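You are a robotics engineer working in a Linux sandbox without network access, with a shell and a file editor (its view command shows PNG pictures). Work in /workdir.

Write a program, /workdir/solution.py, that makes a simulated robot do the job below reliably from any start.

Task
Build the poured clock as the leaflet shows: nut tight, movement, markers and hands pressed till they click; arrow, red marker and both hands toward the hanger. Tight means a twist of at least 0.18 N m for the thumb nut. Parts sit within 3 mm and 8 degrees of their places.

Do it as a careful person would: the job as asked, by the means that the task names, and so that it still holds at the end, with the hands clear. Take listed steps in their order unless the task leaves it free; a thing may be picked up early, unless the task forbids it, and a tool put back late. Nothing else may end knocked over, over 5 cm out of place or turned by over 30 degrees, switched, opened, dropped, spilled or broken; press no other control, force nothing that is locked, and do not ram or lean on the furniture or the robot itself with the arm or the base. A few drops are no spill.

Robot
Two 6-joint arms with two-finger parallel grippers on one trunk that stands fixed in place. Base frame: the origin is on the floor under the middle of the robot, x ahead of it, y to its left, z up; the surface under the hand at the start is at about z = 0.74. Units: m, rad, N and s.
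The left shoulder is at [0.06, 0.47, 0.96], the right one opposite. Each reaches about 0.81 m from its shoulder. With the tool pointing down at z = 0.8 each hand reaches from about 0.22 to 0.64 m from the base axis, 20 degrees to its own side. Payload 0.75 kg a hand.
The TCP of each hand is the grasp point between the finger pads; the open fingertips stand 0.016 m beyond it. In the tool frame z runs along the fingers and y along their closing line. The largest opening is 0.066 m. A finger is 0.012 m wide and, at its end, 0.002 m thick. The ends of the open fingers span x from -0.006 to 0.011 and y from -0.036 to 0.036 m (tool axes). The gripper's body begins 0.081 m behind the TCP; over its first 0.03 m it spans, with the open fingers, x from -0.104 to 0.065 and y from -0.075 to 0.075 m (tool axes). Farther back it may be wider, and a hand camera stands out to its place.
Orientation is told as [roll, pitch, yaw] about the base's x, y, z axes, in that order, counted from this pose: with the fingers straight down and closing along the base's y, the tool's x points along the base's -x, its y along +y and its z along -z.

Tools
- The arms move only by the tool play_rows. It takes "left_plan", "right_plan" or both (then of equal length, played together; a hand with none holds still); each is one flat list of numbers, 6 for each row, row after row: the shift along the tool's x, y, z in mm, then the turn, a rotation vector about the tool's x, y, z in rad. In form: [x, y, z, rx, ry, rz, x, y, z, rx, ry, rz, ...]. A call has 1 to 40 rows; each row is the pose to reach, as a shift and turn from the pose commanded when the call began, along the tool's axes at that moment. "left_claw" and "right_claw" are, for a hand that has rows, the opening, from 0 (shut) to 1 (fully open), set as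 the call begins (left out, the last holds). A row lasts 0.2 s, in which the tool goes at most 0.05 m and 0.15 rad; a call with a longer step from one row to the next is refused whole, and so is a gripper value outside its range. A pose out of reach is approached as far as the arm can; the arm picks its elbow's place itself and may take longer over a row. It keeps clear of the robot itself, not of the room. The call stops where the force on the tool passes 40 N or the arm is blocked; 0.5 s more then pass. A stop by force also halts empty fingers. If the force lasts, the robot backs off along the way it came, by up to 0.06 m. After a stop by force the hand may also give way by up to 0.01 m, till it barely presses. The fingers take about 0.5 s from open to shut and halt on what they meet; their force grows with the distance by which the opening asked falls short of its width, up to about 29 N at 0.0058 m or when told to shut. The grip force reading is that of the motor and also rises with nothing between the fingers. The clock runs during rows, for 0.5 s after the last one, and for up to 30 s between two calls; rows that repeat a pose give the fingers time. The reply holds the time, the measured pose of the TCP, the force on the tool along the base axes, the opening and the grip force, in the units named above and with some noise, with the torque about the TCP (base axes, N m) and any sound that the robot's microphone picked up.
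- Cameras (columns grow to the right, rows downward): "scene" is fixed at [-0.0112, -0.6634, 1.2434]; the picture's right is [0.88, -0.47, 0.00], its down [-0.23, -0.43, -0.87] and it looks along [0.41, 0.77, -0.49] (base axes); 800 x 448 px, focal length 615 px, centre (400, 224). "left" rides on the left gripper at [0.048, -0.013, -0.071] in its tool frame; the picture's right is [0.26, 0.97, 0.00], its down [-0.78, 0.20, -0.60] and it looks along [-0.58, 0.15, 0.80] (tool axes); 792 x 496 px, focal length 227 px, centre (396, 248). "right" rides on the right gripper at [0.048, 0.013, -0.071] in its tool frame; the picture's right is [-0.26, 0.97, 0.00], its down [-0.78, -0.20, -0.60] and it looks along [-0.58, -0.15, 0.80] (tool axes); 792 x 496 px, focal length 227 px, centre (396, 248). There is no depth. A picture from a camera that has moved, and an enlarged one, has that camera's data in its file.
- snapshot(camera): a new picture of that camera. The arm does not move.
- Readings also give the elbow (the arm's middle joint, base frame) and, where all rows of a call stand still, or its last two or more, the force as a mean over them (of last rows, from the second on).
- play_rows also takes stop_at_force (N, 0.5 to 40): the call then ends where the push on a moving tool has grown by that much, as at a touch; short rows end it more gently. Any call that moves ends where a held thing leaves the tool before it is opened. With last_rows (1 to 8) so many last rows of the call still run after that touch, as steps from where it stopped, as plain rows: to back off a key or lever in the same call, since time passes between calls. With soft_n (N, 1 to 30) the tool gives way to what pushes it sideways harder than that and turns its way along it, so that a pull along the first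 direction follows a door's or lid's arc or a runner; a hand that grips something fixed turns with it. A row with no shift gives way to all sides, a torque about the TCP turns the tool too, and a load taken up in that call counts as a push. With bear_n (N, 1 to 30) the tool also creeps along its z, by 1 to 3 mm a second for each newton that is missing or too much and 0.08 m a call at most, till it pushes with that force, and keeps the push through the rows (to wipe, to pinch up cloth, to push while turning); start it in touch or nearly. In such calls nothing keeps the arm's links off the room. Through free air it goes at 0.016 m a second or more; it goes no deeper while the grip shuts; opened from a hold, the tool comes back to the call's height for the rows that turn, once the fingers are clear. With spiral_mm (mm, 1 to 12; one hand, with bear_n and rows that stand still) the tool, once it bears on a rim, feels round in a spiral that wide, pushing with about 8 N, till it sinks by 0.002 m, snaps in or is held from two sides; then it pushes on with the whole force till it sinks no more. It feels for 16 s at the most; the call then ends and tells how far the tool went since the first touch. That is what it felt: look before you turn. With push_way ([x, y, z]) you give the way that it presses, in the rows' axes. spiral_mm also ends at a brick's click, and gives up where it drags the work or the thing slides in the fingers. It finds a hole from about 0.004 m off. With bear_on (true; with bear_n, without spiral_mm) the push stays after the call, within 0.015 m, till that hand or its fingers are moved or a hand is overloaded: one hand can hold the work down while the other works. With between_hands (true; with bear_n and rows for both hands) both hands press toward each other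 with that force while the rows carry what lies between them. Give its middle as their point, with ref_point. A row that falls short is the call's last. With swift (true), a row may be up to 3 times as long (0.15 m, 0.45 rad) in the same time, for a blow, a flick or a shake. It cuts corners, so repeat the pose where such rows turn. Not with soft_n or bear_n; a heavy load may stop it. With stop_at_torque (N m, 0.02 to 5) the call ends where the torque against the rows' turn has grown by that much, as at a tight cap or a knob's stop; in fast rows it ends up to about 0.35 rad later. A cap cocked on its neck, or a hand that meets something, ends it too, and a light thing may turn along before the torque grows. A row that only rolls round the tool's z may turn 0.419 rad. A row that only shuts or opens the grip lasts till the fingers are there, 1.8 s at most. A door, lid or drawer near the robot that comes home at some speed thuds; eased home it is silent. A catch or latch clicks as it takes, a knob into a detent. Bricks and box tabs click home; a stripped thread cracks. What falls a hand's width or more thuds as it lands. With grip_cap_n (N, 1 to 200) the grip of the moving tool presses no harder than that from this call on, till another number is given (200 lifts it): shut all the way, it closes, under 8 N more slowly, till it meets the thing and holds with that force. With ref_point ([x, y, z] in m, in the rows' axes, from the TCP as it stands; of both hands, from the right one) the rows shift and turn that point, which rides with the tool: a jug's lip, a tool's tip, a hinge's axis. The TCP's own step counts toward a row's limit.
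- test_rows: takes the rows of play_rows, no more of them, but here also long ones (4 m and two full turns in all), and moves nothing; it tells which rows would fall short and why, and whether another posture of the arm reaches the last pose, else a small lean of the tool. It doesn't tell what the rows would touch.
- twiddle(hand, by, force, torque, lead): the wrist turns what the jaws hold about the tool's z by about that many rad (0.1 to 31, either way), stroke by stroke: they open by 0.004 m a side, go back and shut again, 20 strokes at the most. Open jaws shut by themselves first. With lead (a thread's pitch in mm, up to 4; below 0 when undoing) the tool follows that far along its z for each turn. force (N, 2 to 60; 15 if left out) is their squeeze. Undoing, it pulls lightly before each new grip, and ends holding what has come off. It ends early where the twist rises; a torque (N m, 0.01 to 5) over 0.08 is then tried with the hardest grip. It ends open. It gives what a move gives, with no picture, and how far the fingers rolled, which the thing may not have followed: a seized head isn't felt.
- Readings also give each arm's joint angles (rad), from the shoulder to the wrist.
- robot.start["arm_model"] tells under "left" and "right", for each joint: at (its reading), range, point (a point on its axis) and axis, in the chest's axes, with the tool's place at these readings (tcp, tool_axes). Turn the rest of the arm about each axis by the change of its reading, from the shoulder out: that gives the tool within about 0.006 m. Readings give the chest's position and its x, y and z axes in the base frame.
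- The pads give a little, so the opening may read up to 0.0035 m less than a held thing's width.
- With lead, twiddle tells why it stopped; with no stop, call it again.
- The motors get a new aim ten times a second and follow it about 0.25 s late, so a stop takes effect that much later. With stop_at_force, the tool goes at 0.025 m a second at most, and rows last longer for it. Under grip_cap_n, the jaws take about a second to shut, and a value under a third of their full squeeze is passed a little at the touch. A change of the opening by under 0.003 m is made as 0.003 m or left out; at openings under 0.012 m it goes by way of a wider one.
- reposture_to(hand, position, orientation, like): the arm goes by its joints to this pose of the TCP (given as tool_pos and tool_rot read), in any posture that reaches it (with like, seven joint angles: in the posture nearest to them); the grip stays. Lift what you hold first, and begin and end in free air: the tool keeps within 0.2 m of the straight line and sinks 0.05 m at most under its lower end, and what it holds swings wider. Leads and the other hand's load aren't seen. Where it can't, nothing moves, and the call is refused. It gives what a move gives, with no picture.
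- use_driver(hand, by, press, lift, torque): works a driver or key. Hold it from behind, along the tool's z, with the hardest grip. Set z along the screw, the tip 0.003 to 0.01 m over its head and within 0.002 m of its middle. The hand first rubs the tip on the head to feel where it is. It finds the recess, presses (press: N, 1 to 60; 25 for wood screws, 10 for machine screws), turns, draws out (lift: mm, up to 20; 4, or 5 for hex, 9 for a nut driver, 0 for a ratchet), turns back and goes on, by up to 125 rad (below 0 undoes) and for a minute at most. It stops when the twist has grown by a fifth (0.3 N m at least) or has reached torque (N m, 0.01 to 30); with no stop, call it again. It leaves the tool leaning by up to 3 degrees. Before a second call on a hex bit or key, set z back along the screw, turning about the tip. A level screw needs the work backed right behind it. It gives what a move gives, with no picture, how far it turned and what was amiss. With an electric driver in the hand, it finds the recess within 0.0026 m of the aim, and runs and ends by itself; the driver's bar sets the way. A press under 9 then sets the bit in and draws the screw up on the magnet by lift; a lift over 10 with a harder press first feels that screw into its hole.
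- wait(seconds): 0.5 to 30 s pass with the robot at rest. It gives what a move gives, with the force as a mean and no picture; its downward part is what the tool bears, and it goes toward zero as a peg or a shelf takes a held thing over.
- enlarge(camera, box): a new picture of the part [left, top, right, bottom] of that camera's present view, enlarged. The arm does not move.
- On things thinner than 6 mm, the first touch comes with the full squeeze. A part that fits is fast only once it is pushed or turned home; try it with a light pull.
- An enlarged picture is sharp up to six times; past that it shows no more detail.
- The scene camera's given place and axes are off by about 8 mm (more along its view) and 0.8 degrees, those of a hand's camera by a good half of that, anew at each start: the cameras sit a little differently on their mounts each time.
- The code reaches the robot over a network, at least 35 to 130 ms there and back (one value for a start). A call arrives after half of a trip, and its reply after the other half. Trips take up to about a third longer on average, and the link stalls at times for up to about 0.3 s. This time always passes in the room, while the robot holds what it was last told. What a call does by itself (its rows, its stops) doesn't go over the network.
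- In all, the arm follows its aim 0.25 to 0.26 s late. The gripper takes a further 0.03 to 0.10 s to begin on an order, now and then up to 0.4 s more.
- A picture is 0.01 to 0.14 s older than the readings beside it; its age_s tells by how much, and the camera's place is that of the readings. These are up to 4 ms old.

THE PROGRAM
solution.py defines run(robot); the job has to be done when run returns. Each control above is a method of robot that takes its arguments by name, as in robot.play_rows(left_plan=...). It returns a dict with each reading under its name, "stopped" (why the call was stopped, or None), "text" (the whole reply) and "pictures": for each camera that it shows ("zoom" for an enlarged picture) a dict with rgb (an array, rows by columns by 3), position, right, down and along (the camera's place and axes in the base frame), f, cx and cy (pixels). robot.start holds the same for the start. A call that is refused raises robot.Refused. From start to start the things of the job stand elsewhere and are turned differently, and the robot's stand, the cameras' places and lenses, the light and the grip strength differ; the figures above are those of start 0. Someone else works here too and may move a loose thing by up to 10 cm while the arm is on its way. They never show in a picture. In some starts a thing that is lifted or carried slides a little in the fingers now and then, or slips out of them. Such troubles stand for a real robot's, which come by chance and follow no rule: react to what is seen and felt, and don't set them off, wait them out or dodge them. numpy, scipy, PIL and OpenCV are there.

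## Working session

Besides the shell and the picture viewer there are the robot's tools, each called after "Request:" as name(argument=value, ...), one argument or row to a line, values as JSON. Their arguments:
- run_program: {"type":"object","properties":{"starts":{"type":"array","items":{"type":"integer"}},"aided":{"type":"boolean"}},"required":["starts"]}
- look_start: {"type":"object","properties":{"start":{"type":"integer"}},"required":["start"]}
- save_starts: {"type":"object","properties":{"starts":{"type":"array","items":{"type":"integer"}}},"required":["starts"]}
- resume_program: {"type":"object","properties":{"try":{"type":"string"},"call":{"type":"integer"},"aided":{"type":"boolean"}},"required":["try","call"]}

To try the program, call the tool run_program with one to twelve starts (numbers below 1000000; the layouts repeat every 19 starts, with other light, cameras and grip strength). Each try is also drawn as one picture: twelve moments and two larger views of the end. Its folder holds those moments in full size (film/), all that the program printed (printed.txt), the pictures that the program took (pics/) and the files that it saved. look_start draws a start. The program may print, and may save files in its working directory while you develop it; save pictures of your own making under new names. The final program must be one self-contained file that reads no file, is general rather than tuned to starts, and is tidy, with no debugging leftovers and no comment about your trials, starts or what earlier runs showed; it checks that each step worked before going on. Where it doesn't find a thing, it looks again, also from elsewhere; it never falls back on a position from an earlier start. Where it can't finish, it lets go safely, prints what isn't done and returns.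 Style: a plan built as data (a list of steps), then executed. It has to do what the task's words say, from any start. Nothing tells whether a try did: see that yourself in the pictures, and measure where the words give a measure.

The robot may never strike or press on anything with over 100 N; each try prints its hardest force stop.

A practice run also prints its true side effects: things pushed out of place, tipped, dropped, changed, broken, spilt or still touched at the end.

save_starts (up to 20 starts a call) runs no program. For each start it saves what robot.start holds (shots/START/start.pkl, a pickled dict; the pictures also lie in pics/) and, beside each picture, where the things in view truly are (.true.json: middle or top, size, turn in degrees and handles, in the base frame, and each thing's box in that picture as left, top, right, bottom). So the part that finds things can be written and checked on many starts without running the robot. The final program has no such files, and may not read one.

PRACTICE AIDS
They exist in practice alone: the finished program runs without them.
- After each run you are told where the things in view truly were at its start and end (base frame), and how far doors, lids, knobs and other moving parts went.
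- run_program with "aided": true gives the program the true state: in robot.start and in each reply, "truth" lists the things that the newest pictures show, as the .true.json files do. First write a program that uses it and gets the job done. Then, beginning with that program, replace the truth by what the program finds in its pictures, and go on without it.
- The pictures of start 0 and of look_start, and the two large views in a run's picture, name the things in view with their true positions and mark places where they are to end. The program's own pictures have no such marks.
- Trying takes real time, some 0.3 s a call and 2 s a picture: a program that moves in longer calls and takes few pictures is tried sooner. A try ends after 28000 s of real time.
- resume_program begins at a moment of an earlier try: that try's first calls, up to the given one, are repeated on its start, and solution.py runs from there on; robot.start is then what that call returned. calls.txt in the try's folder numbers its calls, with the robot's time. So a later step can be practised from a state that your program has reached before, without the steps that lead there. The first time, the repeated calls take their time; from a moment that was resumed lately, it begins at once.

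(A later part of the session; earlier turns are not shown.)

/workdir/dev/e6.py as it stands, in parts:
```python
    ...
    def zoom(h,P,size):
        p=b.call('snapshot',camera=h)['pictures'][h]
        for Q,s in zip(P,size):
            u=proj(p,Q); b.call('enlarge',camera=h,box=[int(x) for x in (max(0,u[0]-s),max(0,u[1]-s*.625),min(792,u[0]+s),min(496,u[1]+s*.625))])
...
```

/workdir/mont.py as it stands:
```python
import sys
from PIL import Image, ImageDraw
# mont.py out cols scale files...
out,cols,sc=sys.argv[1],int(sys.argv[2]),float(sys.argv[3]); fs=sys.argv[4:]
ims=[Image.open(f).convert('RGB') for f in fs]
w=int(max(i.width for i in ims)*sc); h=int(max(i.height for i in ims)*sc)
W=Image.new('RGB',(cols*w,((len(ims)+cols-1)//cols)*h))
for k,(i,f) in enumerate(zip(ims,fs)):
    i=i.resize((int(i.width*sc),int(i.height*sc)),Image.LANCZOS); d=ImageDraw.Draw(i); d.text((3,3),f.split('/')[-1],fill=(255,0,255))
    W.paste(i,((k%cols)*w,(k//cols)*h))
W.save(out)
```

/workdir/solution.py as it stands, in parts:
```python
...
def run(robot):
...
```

View /workdir/pics/m81.png

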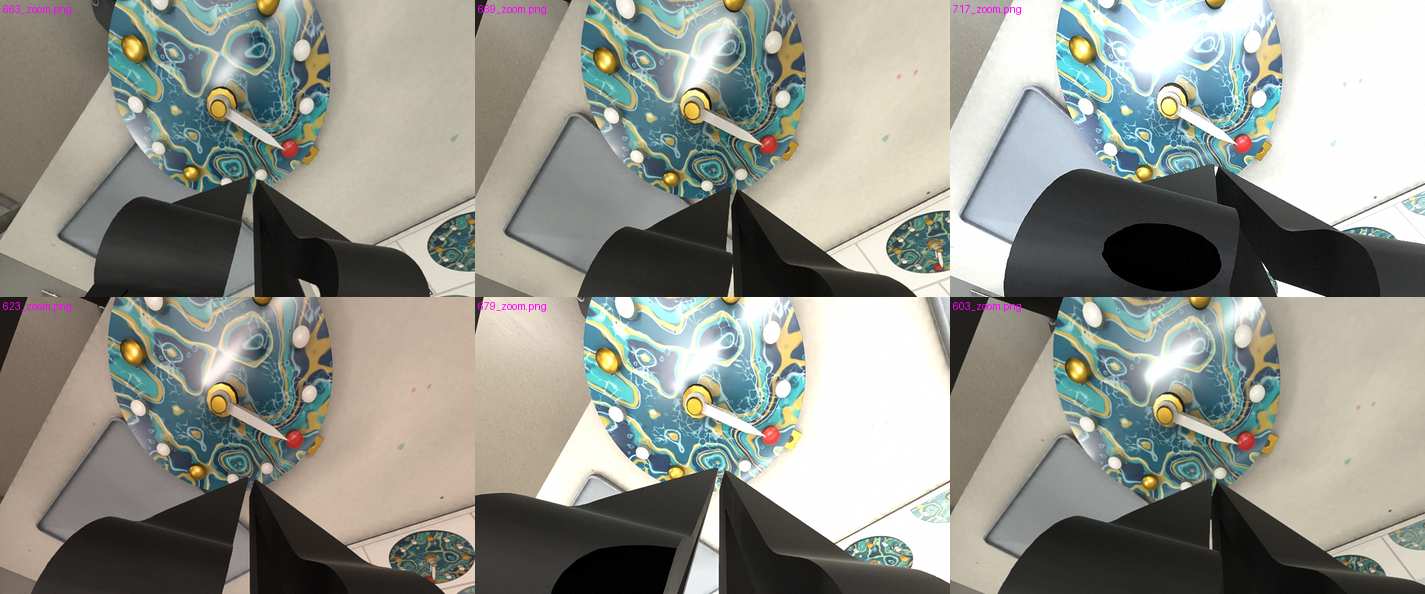

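Request:
run_program(
  starts=[179,180,181,182,183,184],
)

```text
start 179: the program ran to its end; ended at 1398 s after 891 calls; force stops 1, the hardest at 40 N; side effects: none; picture: runs/082_start179/film.png
truly, at the start (base frame, m): clock case middle [0.464, 0.209, 0.753], turned -33.0 degrees; poured dial middle [0.442, 0.489, 0.792], turned -99.0 degrees; rubber washer middle [0.444, 0.005, 0.754], turned 87.0 degrees; clock movement middle [0.285, 0.514, 0.771], turned -99.0 degrees; thumb nut middle [0.625, -0.067, 0.744], turned -152.0 degrees; twelve marker middle [0.284, -0.088, 0.75], turned 87.0 degrees; hour marker middle [0.331, -0.142, 0.75], turned 87.0 degrees; hour marker middle [0.289, 0.016, 0.75], turned 87.0 degrees; quarter marker middle [0.336, -0.039, 0.75], turned 87.0 degrees; hour marker middle [0.383, -0.093, 0.75], turned 87.0 degrees; hour marker middle [0.281, -0.14, 0.75], turned 87.0 degrees; quarter marker middle [0.389, 0.011, 0.75], turned 87.0 degrees; hour marker middle [0.286, -0.036, 0.75], turned 87.0 degrees; hour marker middle [0.334, -0.091, 0.75], turned 87.0 degrees; quarter marker middle [0.381, -0.145, 0.75], turned 87.0 degrees; hour marker middle [0.339, 0.013, 0.75], turned 87.0 degrees
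truly, at the end (base frame, m): clock case middle [0.358, 0.179, 0.753], turned -66.0 degrees; poured dial middle [0.336, 0.17, 0.769], turned -67.0 degrees; rubber washer middle [0.335, 0.169, 0.774], turned -152.0 degrees; clock movement middle [0.331, 0.167, 0.775], turned -66.0 degrees; thumb nut middle [0.336, 0.169, 0.78], turned -180.0 degrees; twelve marker middle [0.407, 0.201, 0.778], turned 105.0 degrees; hour marker middle [0.398, 0.123, 0.778], turned 146.0 degrees; hour marker middle [0.273, 0.216, 0.778], turned 153.0 degrees; quarter marker middle [0.264, 0.139, 0.778], turned 85.0 degrees; hour marker middle [0.289, 0.107, 0.778], turned 46.0 degrees; hour marker middle [0.327, 0.092, 0.778], turned 76.0 degrees; quarter marker middle [0.305, 0.242, 0.778], turned 164.0 degrees; hour marker middle [0.382, 0.232, 0.778], turned 91.0 degrees; hour marker middle [0.413, 0.161, 0.778], turned 125.0 degrees; quarter marker middle [0.367, 0.098, 0.778], turned 121.0 degrees; hour marker middle [0.345, 0.247, 0.778], turned 110.0 degrees
press on the minute hand: stopped in row 5 (right hand): the force on the tool passed its limit at 40 N (the readings are from after the stop); the commanded pose is now the measured one
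press on the minute hand: the minute hand had to be turned
press on the minute hand: no minute hand is to be found
press on the minute hand: no minute hand is to be found
press on the minute hand: no minute hand is to be found
press on the minute hand: no minute hand is to be found
press on the minute hand: no minute hand is to be found
press on the minute hand: no minute hand is to be found
press on the minute hand: no minute hand is to be found
press on the minute hand: no minute hand is to be found
press on the minute hand: no minute hand is to be found
press on the minute hand: no minute hand is to be found
press on the minute hand: no minute hand is to be found
Not done: press on the minute hand

start 180: the program ran to its end; ended at 799 s after 601 calls; force stops 0; side effects: none; picture: runs/082_start180/film.png
truly, at the start (base frame, m): clock case middle [0.413, 0.138, 0.753], turned -113.0 degrees; poured dial middle [0.464, 0.422, 0.792], turned -83.0 degrees; rubber washer middle [0.447, -0.09, 0.754], turned 90.0 degrees; clock movement middle [0.307, 0.403, 0.771], turned -83.0 degrees; thumb nut middle [0.671, -0.161, 0.744], turned 158.0 degrees; twelve marker middle [0.292, -0.191, 0.75], turned 90.0 degrees; hour marker middle [0.342, -0.243, 0.75], turned 90.0 degrees; hour marker middle [0.292, -0.087, 0.75], turned 90.0 degrees; quarter marker middle [0.342, -0.139, 0.75], turned 90.0 degrees; hour marker middle [0.392, -0.191, 0.75], turned 90.0 degrees; hour marker middle [0.292, -0.243, 0.75], turned 90.0 degrees; quarter marker middle [0.392, -0.087, 0.75], turned 90.0 degrees; hour marker middle [0.292, -0.139, 0.75], turned 90.0 degrees; hour marker middle [0.342, -0.191, 0.75], turned 90.0 degrees; quarter marker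 middle [0.392, -0.243, 0.75], turned 90.0 degrees; hour marker middle [0.342, -0.087, 0.75], turned 90.0 degrees
truly, at the end (base frame, m): clock case middle [0.344, 0.067, 0.753], turned -67.0 degrees; poured dial middle [0.323, 0.058, 0.769], turned -67.0 degrees; rubber washer middle [0.323, 0.059, 0.774], turned 81.0 degrees; clock movement middle [0.318, 0.056, 0.775], turned -67.0 degrees; thumb nut middle [0.323, 0.058, 0.78], turned -172.0 degrees; twelve marker middle [0.395, 0.089, 0.778], turned 51.0 degrees; hour marker middle [0.385, 0.011, 0.778], turned 39.0 degrees; hour marker middle [0.26, 0.105, 0.778], turned 79.0 degrees; quarter marker middle [0.251, 0.027, 0.778], turned 119.0 degrees; hour marker middle [0.276, -0.005, 0.778], turned 68.0 degrees; hour marker middle [0.314, -0.02, 0.778], turned 92.0 degrees; quarter marker middle [0.292, 0.13, 0.778], turned 69.0 degrees; hour marker middle [0.37, 0.12, 0.778], turned 150.0 degrees; hour marker middle [0.4, 0.049, 0.778], turned 48.0 degrees; quarter marker middle [0.354, -0.014, 0.778], turned 89.0 degrees; hour marker middle [0.332, 0.135, 0.778], turned 151.0 degrees
The clock is built.

start 181: the program ran to its end; ended at 801 s after 687 calls; force stops 0; side effects: none; picture: runs/082_start181/film.png
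truly, at the start (base frame, m): clock case middle [0.494, 0.025, 0.753], turned 16.0 degrees; poured dial middle [0.514, 0.312, 0.792], turned -85.0 degrees; rubber washer middle [0.497, -0.19, 0.754], turned 90.0 degrees; clock movement middle [0.356, 0.299, 0.771], turned -85.0 degrees; thumb nut middle [0.72, -0.243, 0.744], turned -125.0 degrees; twelve marker middle [0.342, -0.291, 0.75], turned 90.0 degrees; hour marker middle [0.392, -0.343, 0.75], turned 90.0 degrees; hour marker middle [0.342, -0.187, 0.75], turned 90.0 degrees; quarter marker middle [0.392, -0.239, 0.75], turned 90.0 degrees; hour marker middle [0.442, -0.291, 0.75], turned 90.0 degrees; hour marker middle [0.342, -0.343, 0.75], turned 90.0 degrees; quarter marker middle [0.442, -0.187, 0.75], turned 90.0 degrees; hour marker middle [0.342, -0.239, 0.75], turned 90.0 degrees; hour marker middle [0.392, -0.291, 0.75], turned 90.0 degrees; quarter marker middle [0.442, -0.343, 0.75], turned 90.0 degrees; hour marker middle [0.392, -0.187, 0.75], turned 90.0 degrees
truly, at the end (base frame, m): clock case middle [0.345, -0.019, 0.753], turned -66.0 degrees; poured dial middle [0.323, -0.029, 0.769], turned -67.0 degrees; rubber washer middle [0.324, -0.029, 0.774], turned 71.0 degrees; clock movement middle [0.319, -0.031, 0.775], turned -66.0 degrees; thumb nut middle [0.324, -0.029, 0.78], turned -152.0 degrees; twelve marker middle [0.395, 0.002, 0.778], turned 41.0 degrees; hour marker middle [0.315, -0.107, 0.778], turned 91.0 degrees; hour marker middle [0.332, 0.048, 0.778], turned 59.0 degrees; quarter marker middle [0.252, -0.06, 0.778], turned 119.0 degrees; hour marker middle [0.277, -0.092, 0.778], turned 81.0 degrees; hour marker middle [0.386, -0.076, 0.778], turned 88.0 degrees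; quarter marker middle [0.292, 0.042, 0.778], turned 101.0 degrees; hour marker middle [0.37, 0.033, 0.778], turned 49.0 degrees; hour marker middle [0.401, -0.038, 0.778], turned 89.0 degrees; quarter marker middle [0.355, -0.101, 0.778], turned 90.0 degrees; hour marker middle [0.261, 0.017, 0.778], turned 91.0 degrees
The clock is built.

start 182: the program ran to its end; ended at 784 s after 634 calls; force stops 0; side effects: none; picture: runs/082_start182/film.png
truly, at the start (base frame, m): clock case middle [0.466, 0.062, 0.753], turned 82.0 degrees; poured dial middle [0.46, 0.442, 0.792], turned -81.0 degrees; rubber washer middle [0.452, -0.127, 0.754], turned 85.0 degrees; clock movement middle [0.304, 0.417, 0.771], turned -81.0 degrees; thumb nut middle [0.6, -0.14, 0.744], turned -91.0 degrees; twelve marker middle [0.288, -0.213, 0.75], turned 85.0 degrees; hour marker middle [0.333, -0.269, 0.75], turned 85.0 degrees; hour marker middle [0.298, -0.109, 0.75], turned 85.0 degrees; quarter marker middle [0.343, -0.166, 0.75], turned 85.0 degrees; hour marker middle [0.388, -0.222, 0.75], turned 85.0 degrees; hour marker middle [0.283, -0.265, 0.75], turned 85.0 degrees; quarter marker middle [0.397, -0.119, 0.75], turned 85.0 degrees; hour marker middle [0.293, -0.161, 0.75], turned 85.0 degrees; hour marker middle [0.338, -0.218, 0.75], turned 85.0 degrees; quarter marker middle [0.383, -0.274, 0.75], turned 85.0 degrees; hour marker middle [0.347, -0.114, 0.75], turned 85.0 degrees
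truly, at the end (base frame, m): clock case middle [0.35, 0.056, 0.753], turned -63.0 degrees; poured dial middle [0.329, 0.045, 0.77], turned -62.0 degrees; rubber washer middle [0.328, 0.045, 0.774], turned 109.0 degrees; clock movement middle [0.324, 0.043, 0.775], turned -62.0 degrees; thumb nut middle [0.329, 0.045, 0.78], turned -108.0 degrees; twelve marker middle [0.398, 0.081, 0.778], turned 46.0 degrees; hour marker middle [0.326, -0.033, 0.778], turned 86.0 degrees; hour marker middle [0.332, 0.123, 0.778], turned 146.0 degrees; quarter marker middle [0.26, 0.009, 0.778], turned 131.0 degrees; hour marker middle [0.287, -0.021, 0.778], turned 72.0 degrees; hour marker middle [0.395, 0.003, 0.778], turned 157.0 degrees; quarter marker middle [0.293, 0.114, 0.778], turned 64.0 degrees; hour marker middle [0.371, 0.111, 0.778], turned 46.0 degrees; hour marker middle [0.407, 0.042, 0.778], turned 46.0 degrees; quarter marker middle [0.365, -0.024, 0.778], turned 87.0 degrees; hour marker middle [0.263, 0.087, 0.778], turned 85.0 degrees
slip on the thumb nut: the fingers missed what they were to take
The clock is built.

start 183: the program ran to its end; ended at 805 s after 607 calls; force stops 0; side effects: none; picture: runs/082_start183/film.png
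truly, at the start (base frame, m): clock case middle [0.343, 0.195, 0.753], turned 71.0 degrees; poured dial middle [0.447, 0.474, 0.792], turned -100.0 degrees; rubber washer middle [0.439, -0.027, 0.754], turned 96.0 degrees; clock movement middle [0.291, 0.5, 0.771], turned -100.0 degrees; thumb nut middle [0.531, -0.196, 0.748], turned -109.0 degrees; twelve marker middle [0.296, -0.145, 0.75], turned 96.0 degrees; hour marker middle [0.351, -0.191, 0.75], turned 96.0 degrees; hour marker middle [0.284, -0.041, 0.75], turned 96.0 degrees; quarter marker middle [0.34, -0.087, 0.75], turned 96.0 degrees; hour marker middle [0.395, -0.134, 0.75], turned 96.0 degrees; hour marker middle [0.302, -0.196, 0.75], turned 96.0 degrees; quarter marker middle [0.384, -0.03, 0.75], turned 96.0 degrees; hour marker middle [0.29, -0.093, 0.75], turned 96.0 degrees; hour marker middle [0.345, -0.139, 0.75], turned 96.0 degrees; quarter marker middle [0.401, -0.185, 0.75], turned 96.0 degrees; hour marker middle [0.334, -0.036, 0.75], turned 96.0 degrees
truly, at the end (base frame, m): clock case middle [0.35, 0.122, 0.753], turned -63.0 degrees; poured dial middle [0.329, 0.111, 0.77], turned -63.0 degrees; rubber washer middle [0.329, 0.112, 0.774], turned 62.0 degrees; clock movement middle [0.324, 0.11, 0.775], turned -63.0 degrees; thumb nut middle [0.329, 0.112, 0.78], turned -107.0 degrees; twelve marker middle [0.399, 0.147, 0.778], turned 155.0 degrees; hour marker middle [0.395, 0.069, 0.778], turned 44.0 degrees; hour marker middle [0.264, 0.154, 0.778], turned 65.0 degrees; quarter marker middle [0.26, 0.076, 0.778], turned 125.0 degrees; hour marker middle [0.287, 0.046, 0.778], turned 76.0 degrees; hour marker middle [0.325, 0.033, 0.778], turned 75.0 degrees; quarter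 marker middle [0.294, 0.181, 0.778], turned 178.0 degrees; hour marker middle [0.251, 0.115, 0.778], turned 58.0 degrees; hour marker middle [0.407, 0.107, 0.778], turned 117.0 degrees; quarter marker middle [0.365, 0.042, 0.778], turned 125.0 degrees; hour marker middle [0.333, 0.189, 0.778], turned 158.0 degrees
press on the white marker at 1: the white marker is not in its place
The clock is built.

start 184: the program ran to its end; ended at 800 s after 584 calls; force stops 0; side effects: none; picture: runs/082_start184/film.png
truly, at the start (base frame, m): clock case middle [0.377, -0.021, 0.753], turned -107.0 degrees; poured dial middle [0.467, 0.319, 0.792], turned -84.0 degrees; rubber washer middle [0.436, -0.195, 0.754], turned 92.0 degrees; clock movement middle [0.309, 0.304, 0.771], turned -84.0 degrees; thumb nut middle [0.567, -0.21, 0.744], turned 38.0 degrees; twelve marker middle [0.286, -0.303, 0.75], turned 92.0 degrees; hour marker middle [0.338, -0.353, 0.75], turned 92.0 degrees; hour marker middle [0.281, -0.199, 0.75], turned 92.0 degrees; quarter marker middle [0.333, -0.249, 0.75], turned 92.0 degrees; hour marker middle [0.386, -0.298, 0.75], turned 92.0 degrees; hour marker middle [0.288, -0.355, 0.75], turned 92.0 degrees; quarter marker middle [0.381, -0.195, 0.75], turned 92.0 degrees; hour marker middle [0.283, -0.251, 0.75], turned 92.0 degrees; hour marker middle [0.336, -0.301, 0.75], turned 92.0 degrees; quarter marker middle [0.388, -0.35, 0.75], turned 92.0 degrees; hour marker middle [0.331, -0.197, 0.75], turned 92.0 degrees
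truly, at the end (base frame, m): clock case middle [0.353, 0.006, 0.753], turned -69.0 degrees; poured dial middle [0.332, -0.003, 0.769], turned -68.0 degrees; rubber washer middle [0.332, -0.002, 0.774], turned 86.0 degrees; clock movement middle [0.327, -0.005, 0.775], turned -68.0 degrees; thumb nut middle [0.331, -0.003, 0.78], turned 30.0 degrees; twelve marker middle [0.404, 0.026, 0.778], turned 42.0 degrees; hour marker middle [0.393, -0.051, 0.778], turned 142.0 degrees; hour marker middle [0.27, 0.044, 0.778], turned 92.0 degrees; quarter marker middle [0.259, -0.033, 0.778], turned 122.0 degrees; hour marker middle [0.284, -0.065, 0.778], turned 63.0 degrees; hour marker middle [0.321, -0.081, 0.778], turned 94.0 degrees; quarter marker middle [0.302, 0.069, 0.778], turned 94.0 degrees; hour marker middle [0.254, 0.007, 0.778], turned 94.0 degrees; hour marker middle [0.409, -0.014, 0.778], turned 43.0 degrees; quarter marker middle [0.361, -0.076, 0.778], turned 94.0 degrees; hour marker middle [0.342, 0.074, 0.778], turned 48.0 degrees
tighten the thumb nut: the nut slides out of the fingers
press on the white marker at 11: the white marker is no longer where it was
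The clock is built.
```

```bash
cd /workdir; md5sum solution.py solution_clean_v11.py; python3 mont.py pics/m82.png 3 0.6 $(for d in runs/082_start18*; do ls $d/pics/*.png | sort -V | tail -1; done); grep -n -i "stop" runs/082_start179/calls.txt | head -3; python3 - <<'E'
import glob,re,subprocess
P=sorted(glob.glob('runs/082_start179/pics/*zoom.png'),key=lambda p:int(p.split('/')[-1].split('_')[0]))
n=[int(p.split('/')[-1].split('_')[0]) for p in P]
last=max(i for i in range(len(n)-1) if n[i+1]-n[i]>=8)
subprocess.run(['python3','mont.py','pics/m179.png','4','0.45',*P[last-7:last+5]])
E
```

```text
9a5ad3e7dee249919b42f06594493924  solution.py
9a5ad3e7dee249919b42f06594493924  solution_clean_v11.py
```

View /workdir/pics/m82.png

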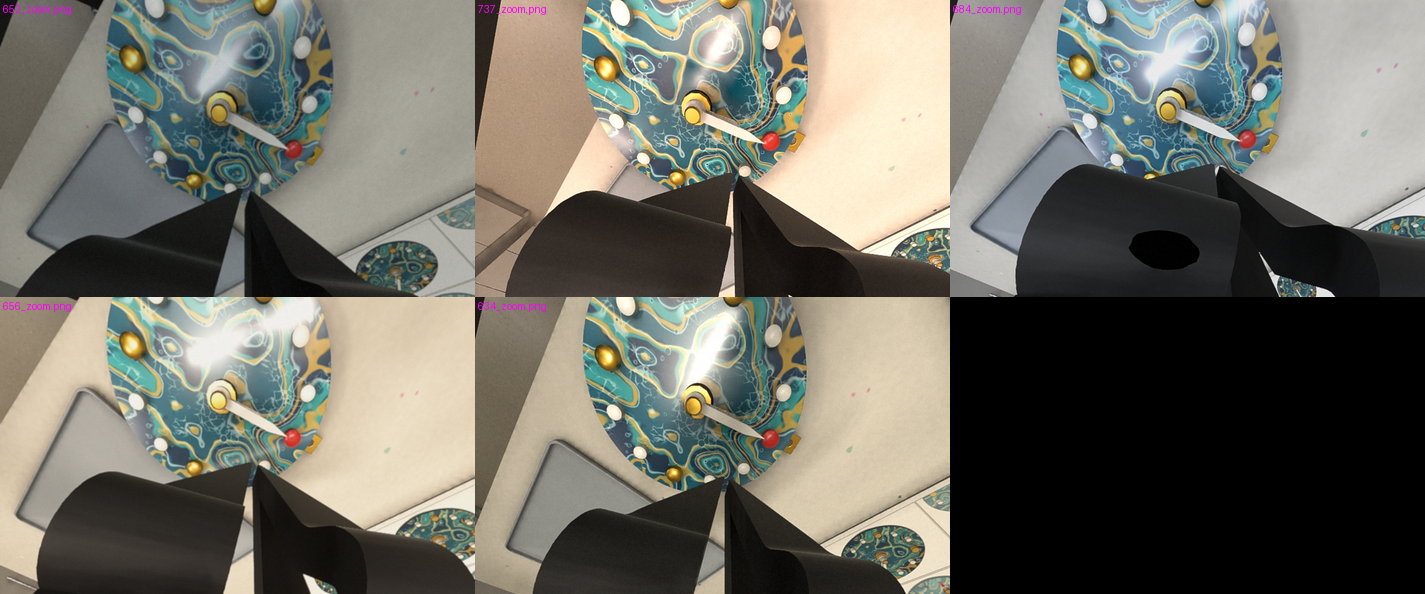

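View /workdir/pics/m179.png

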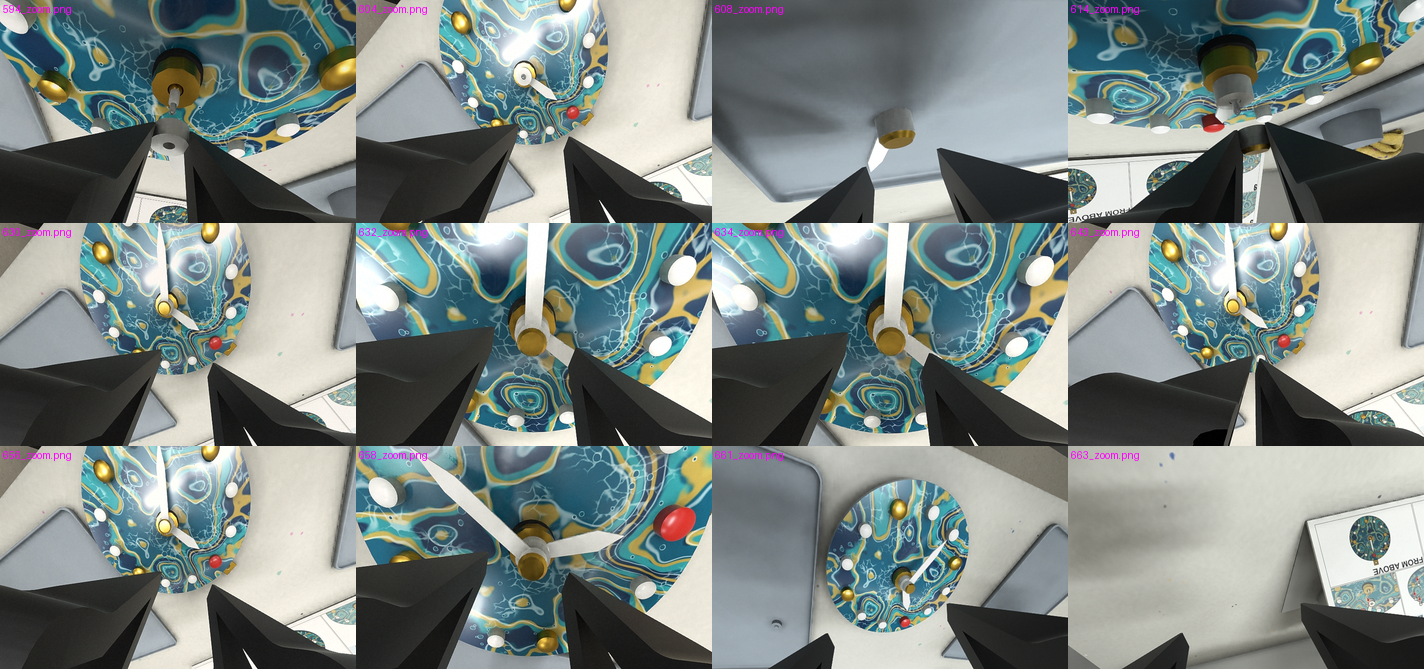

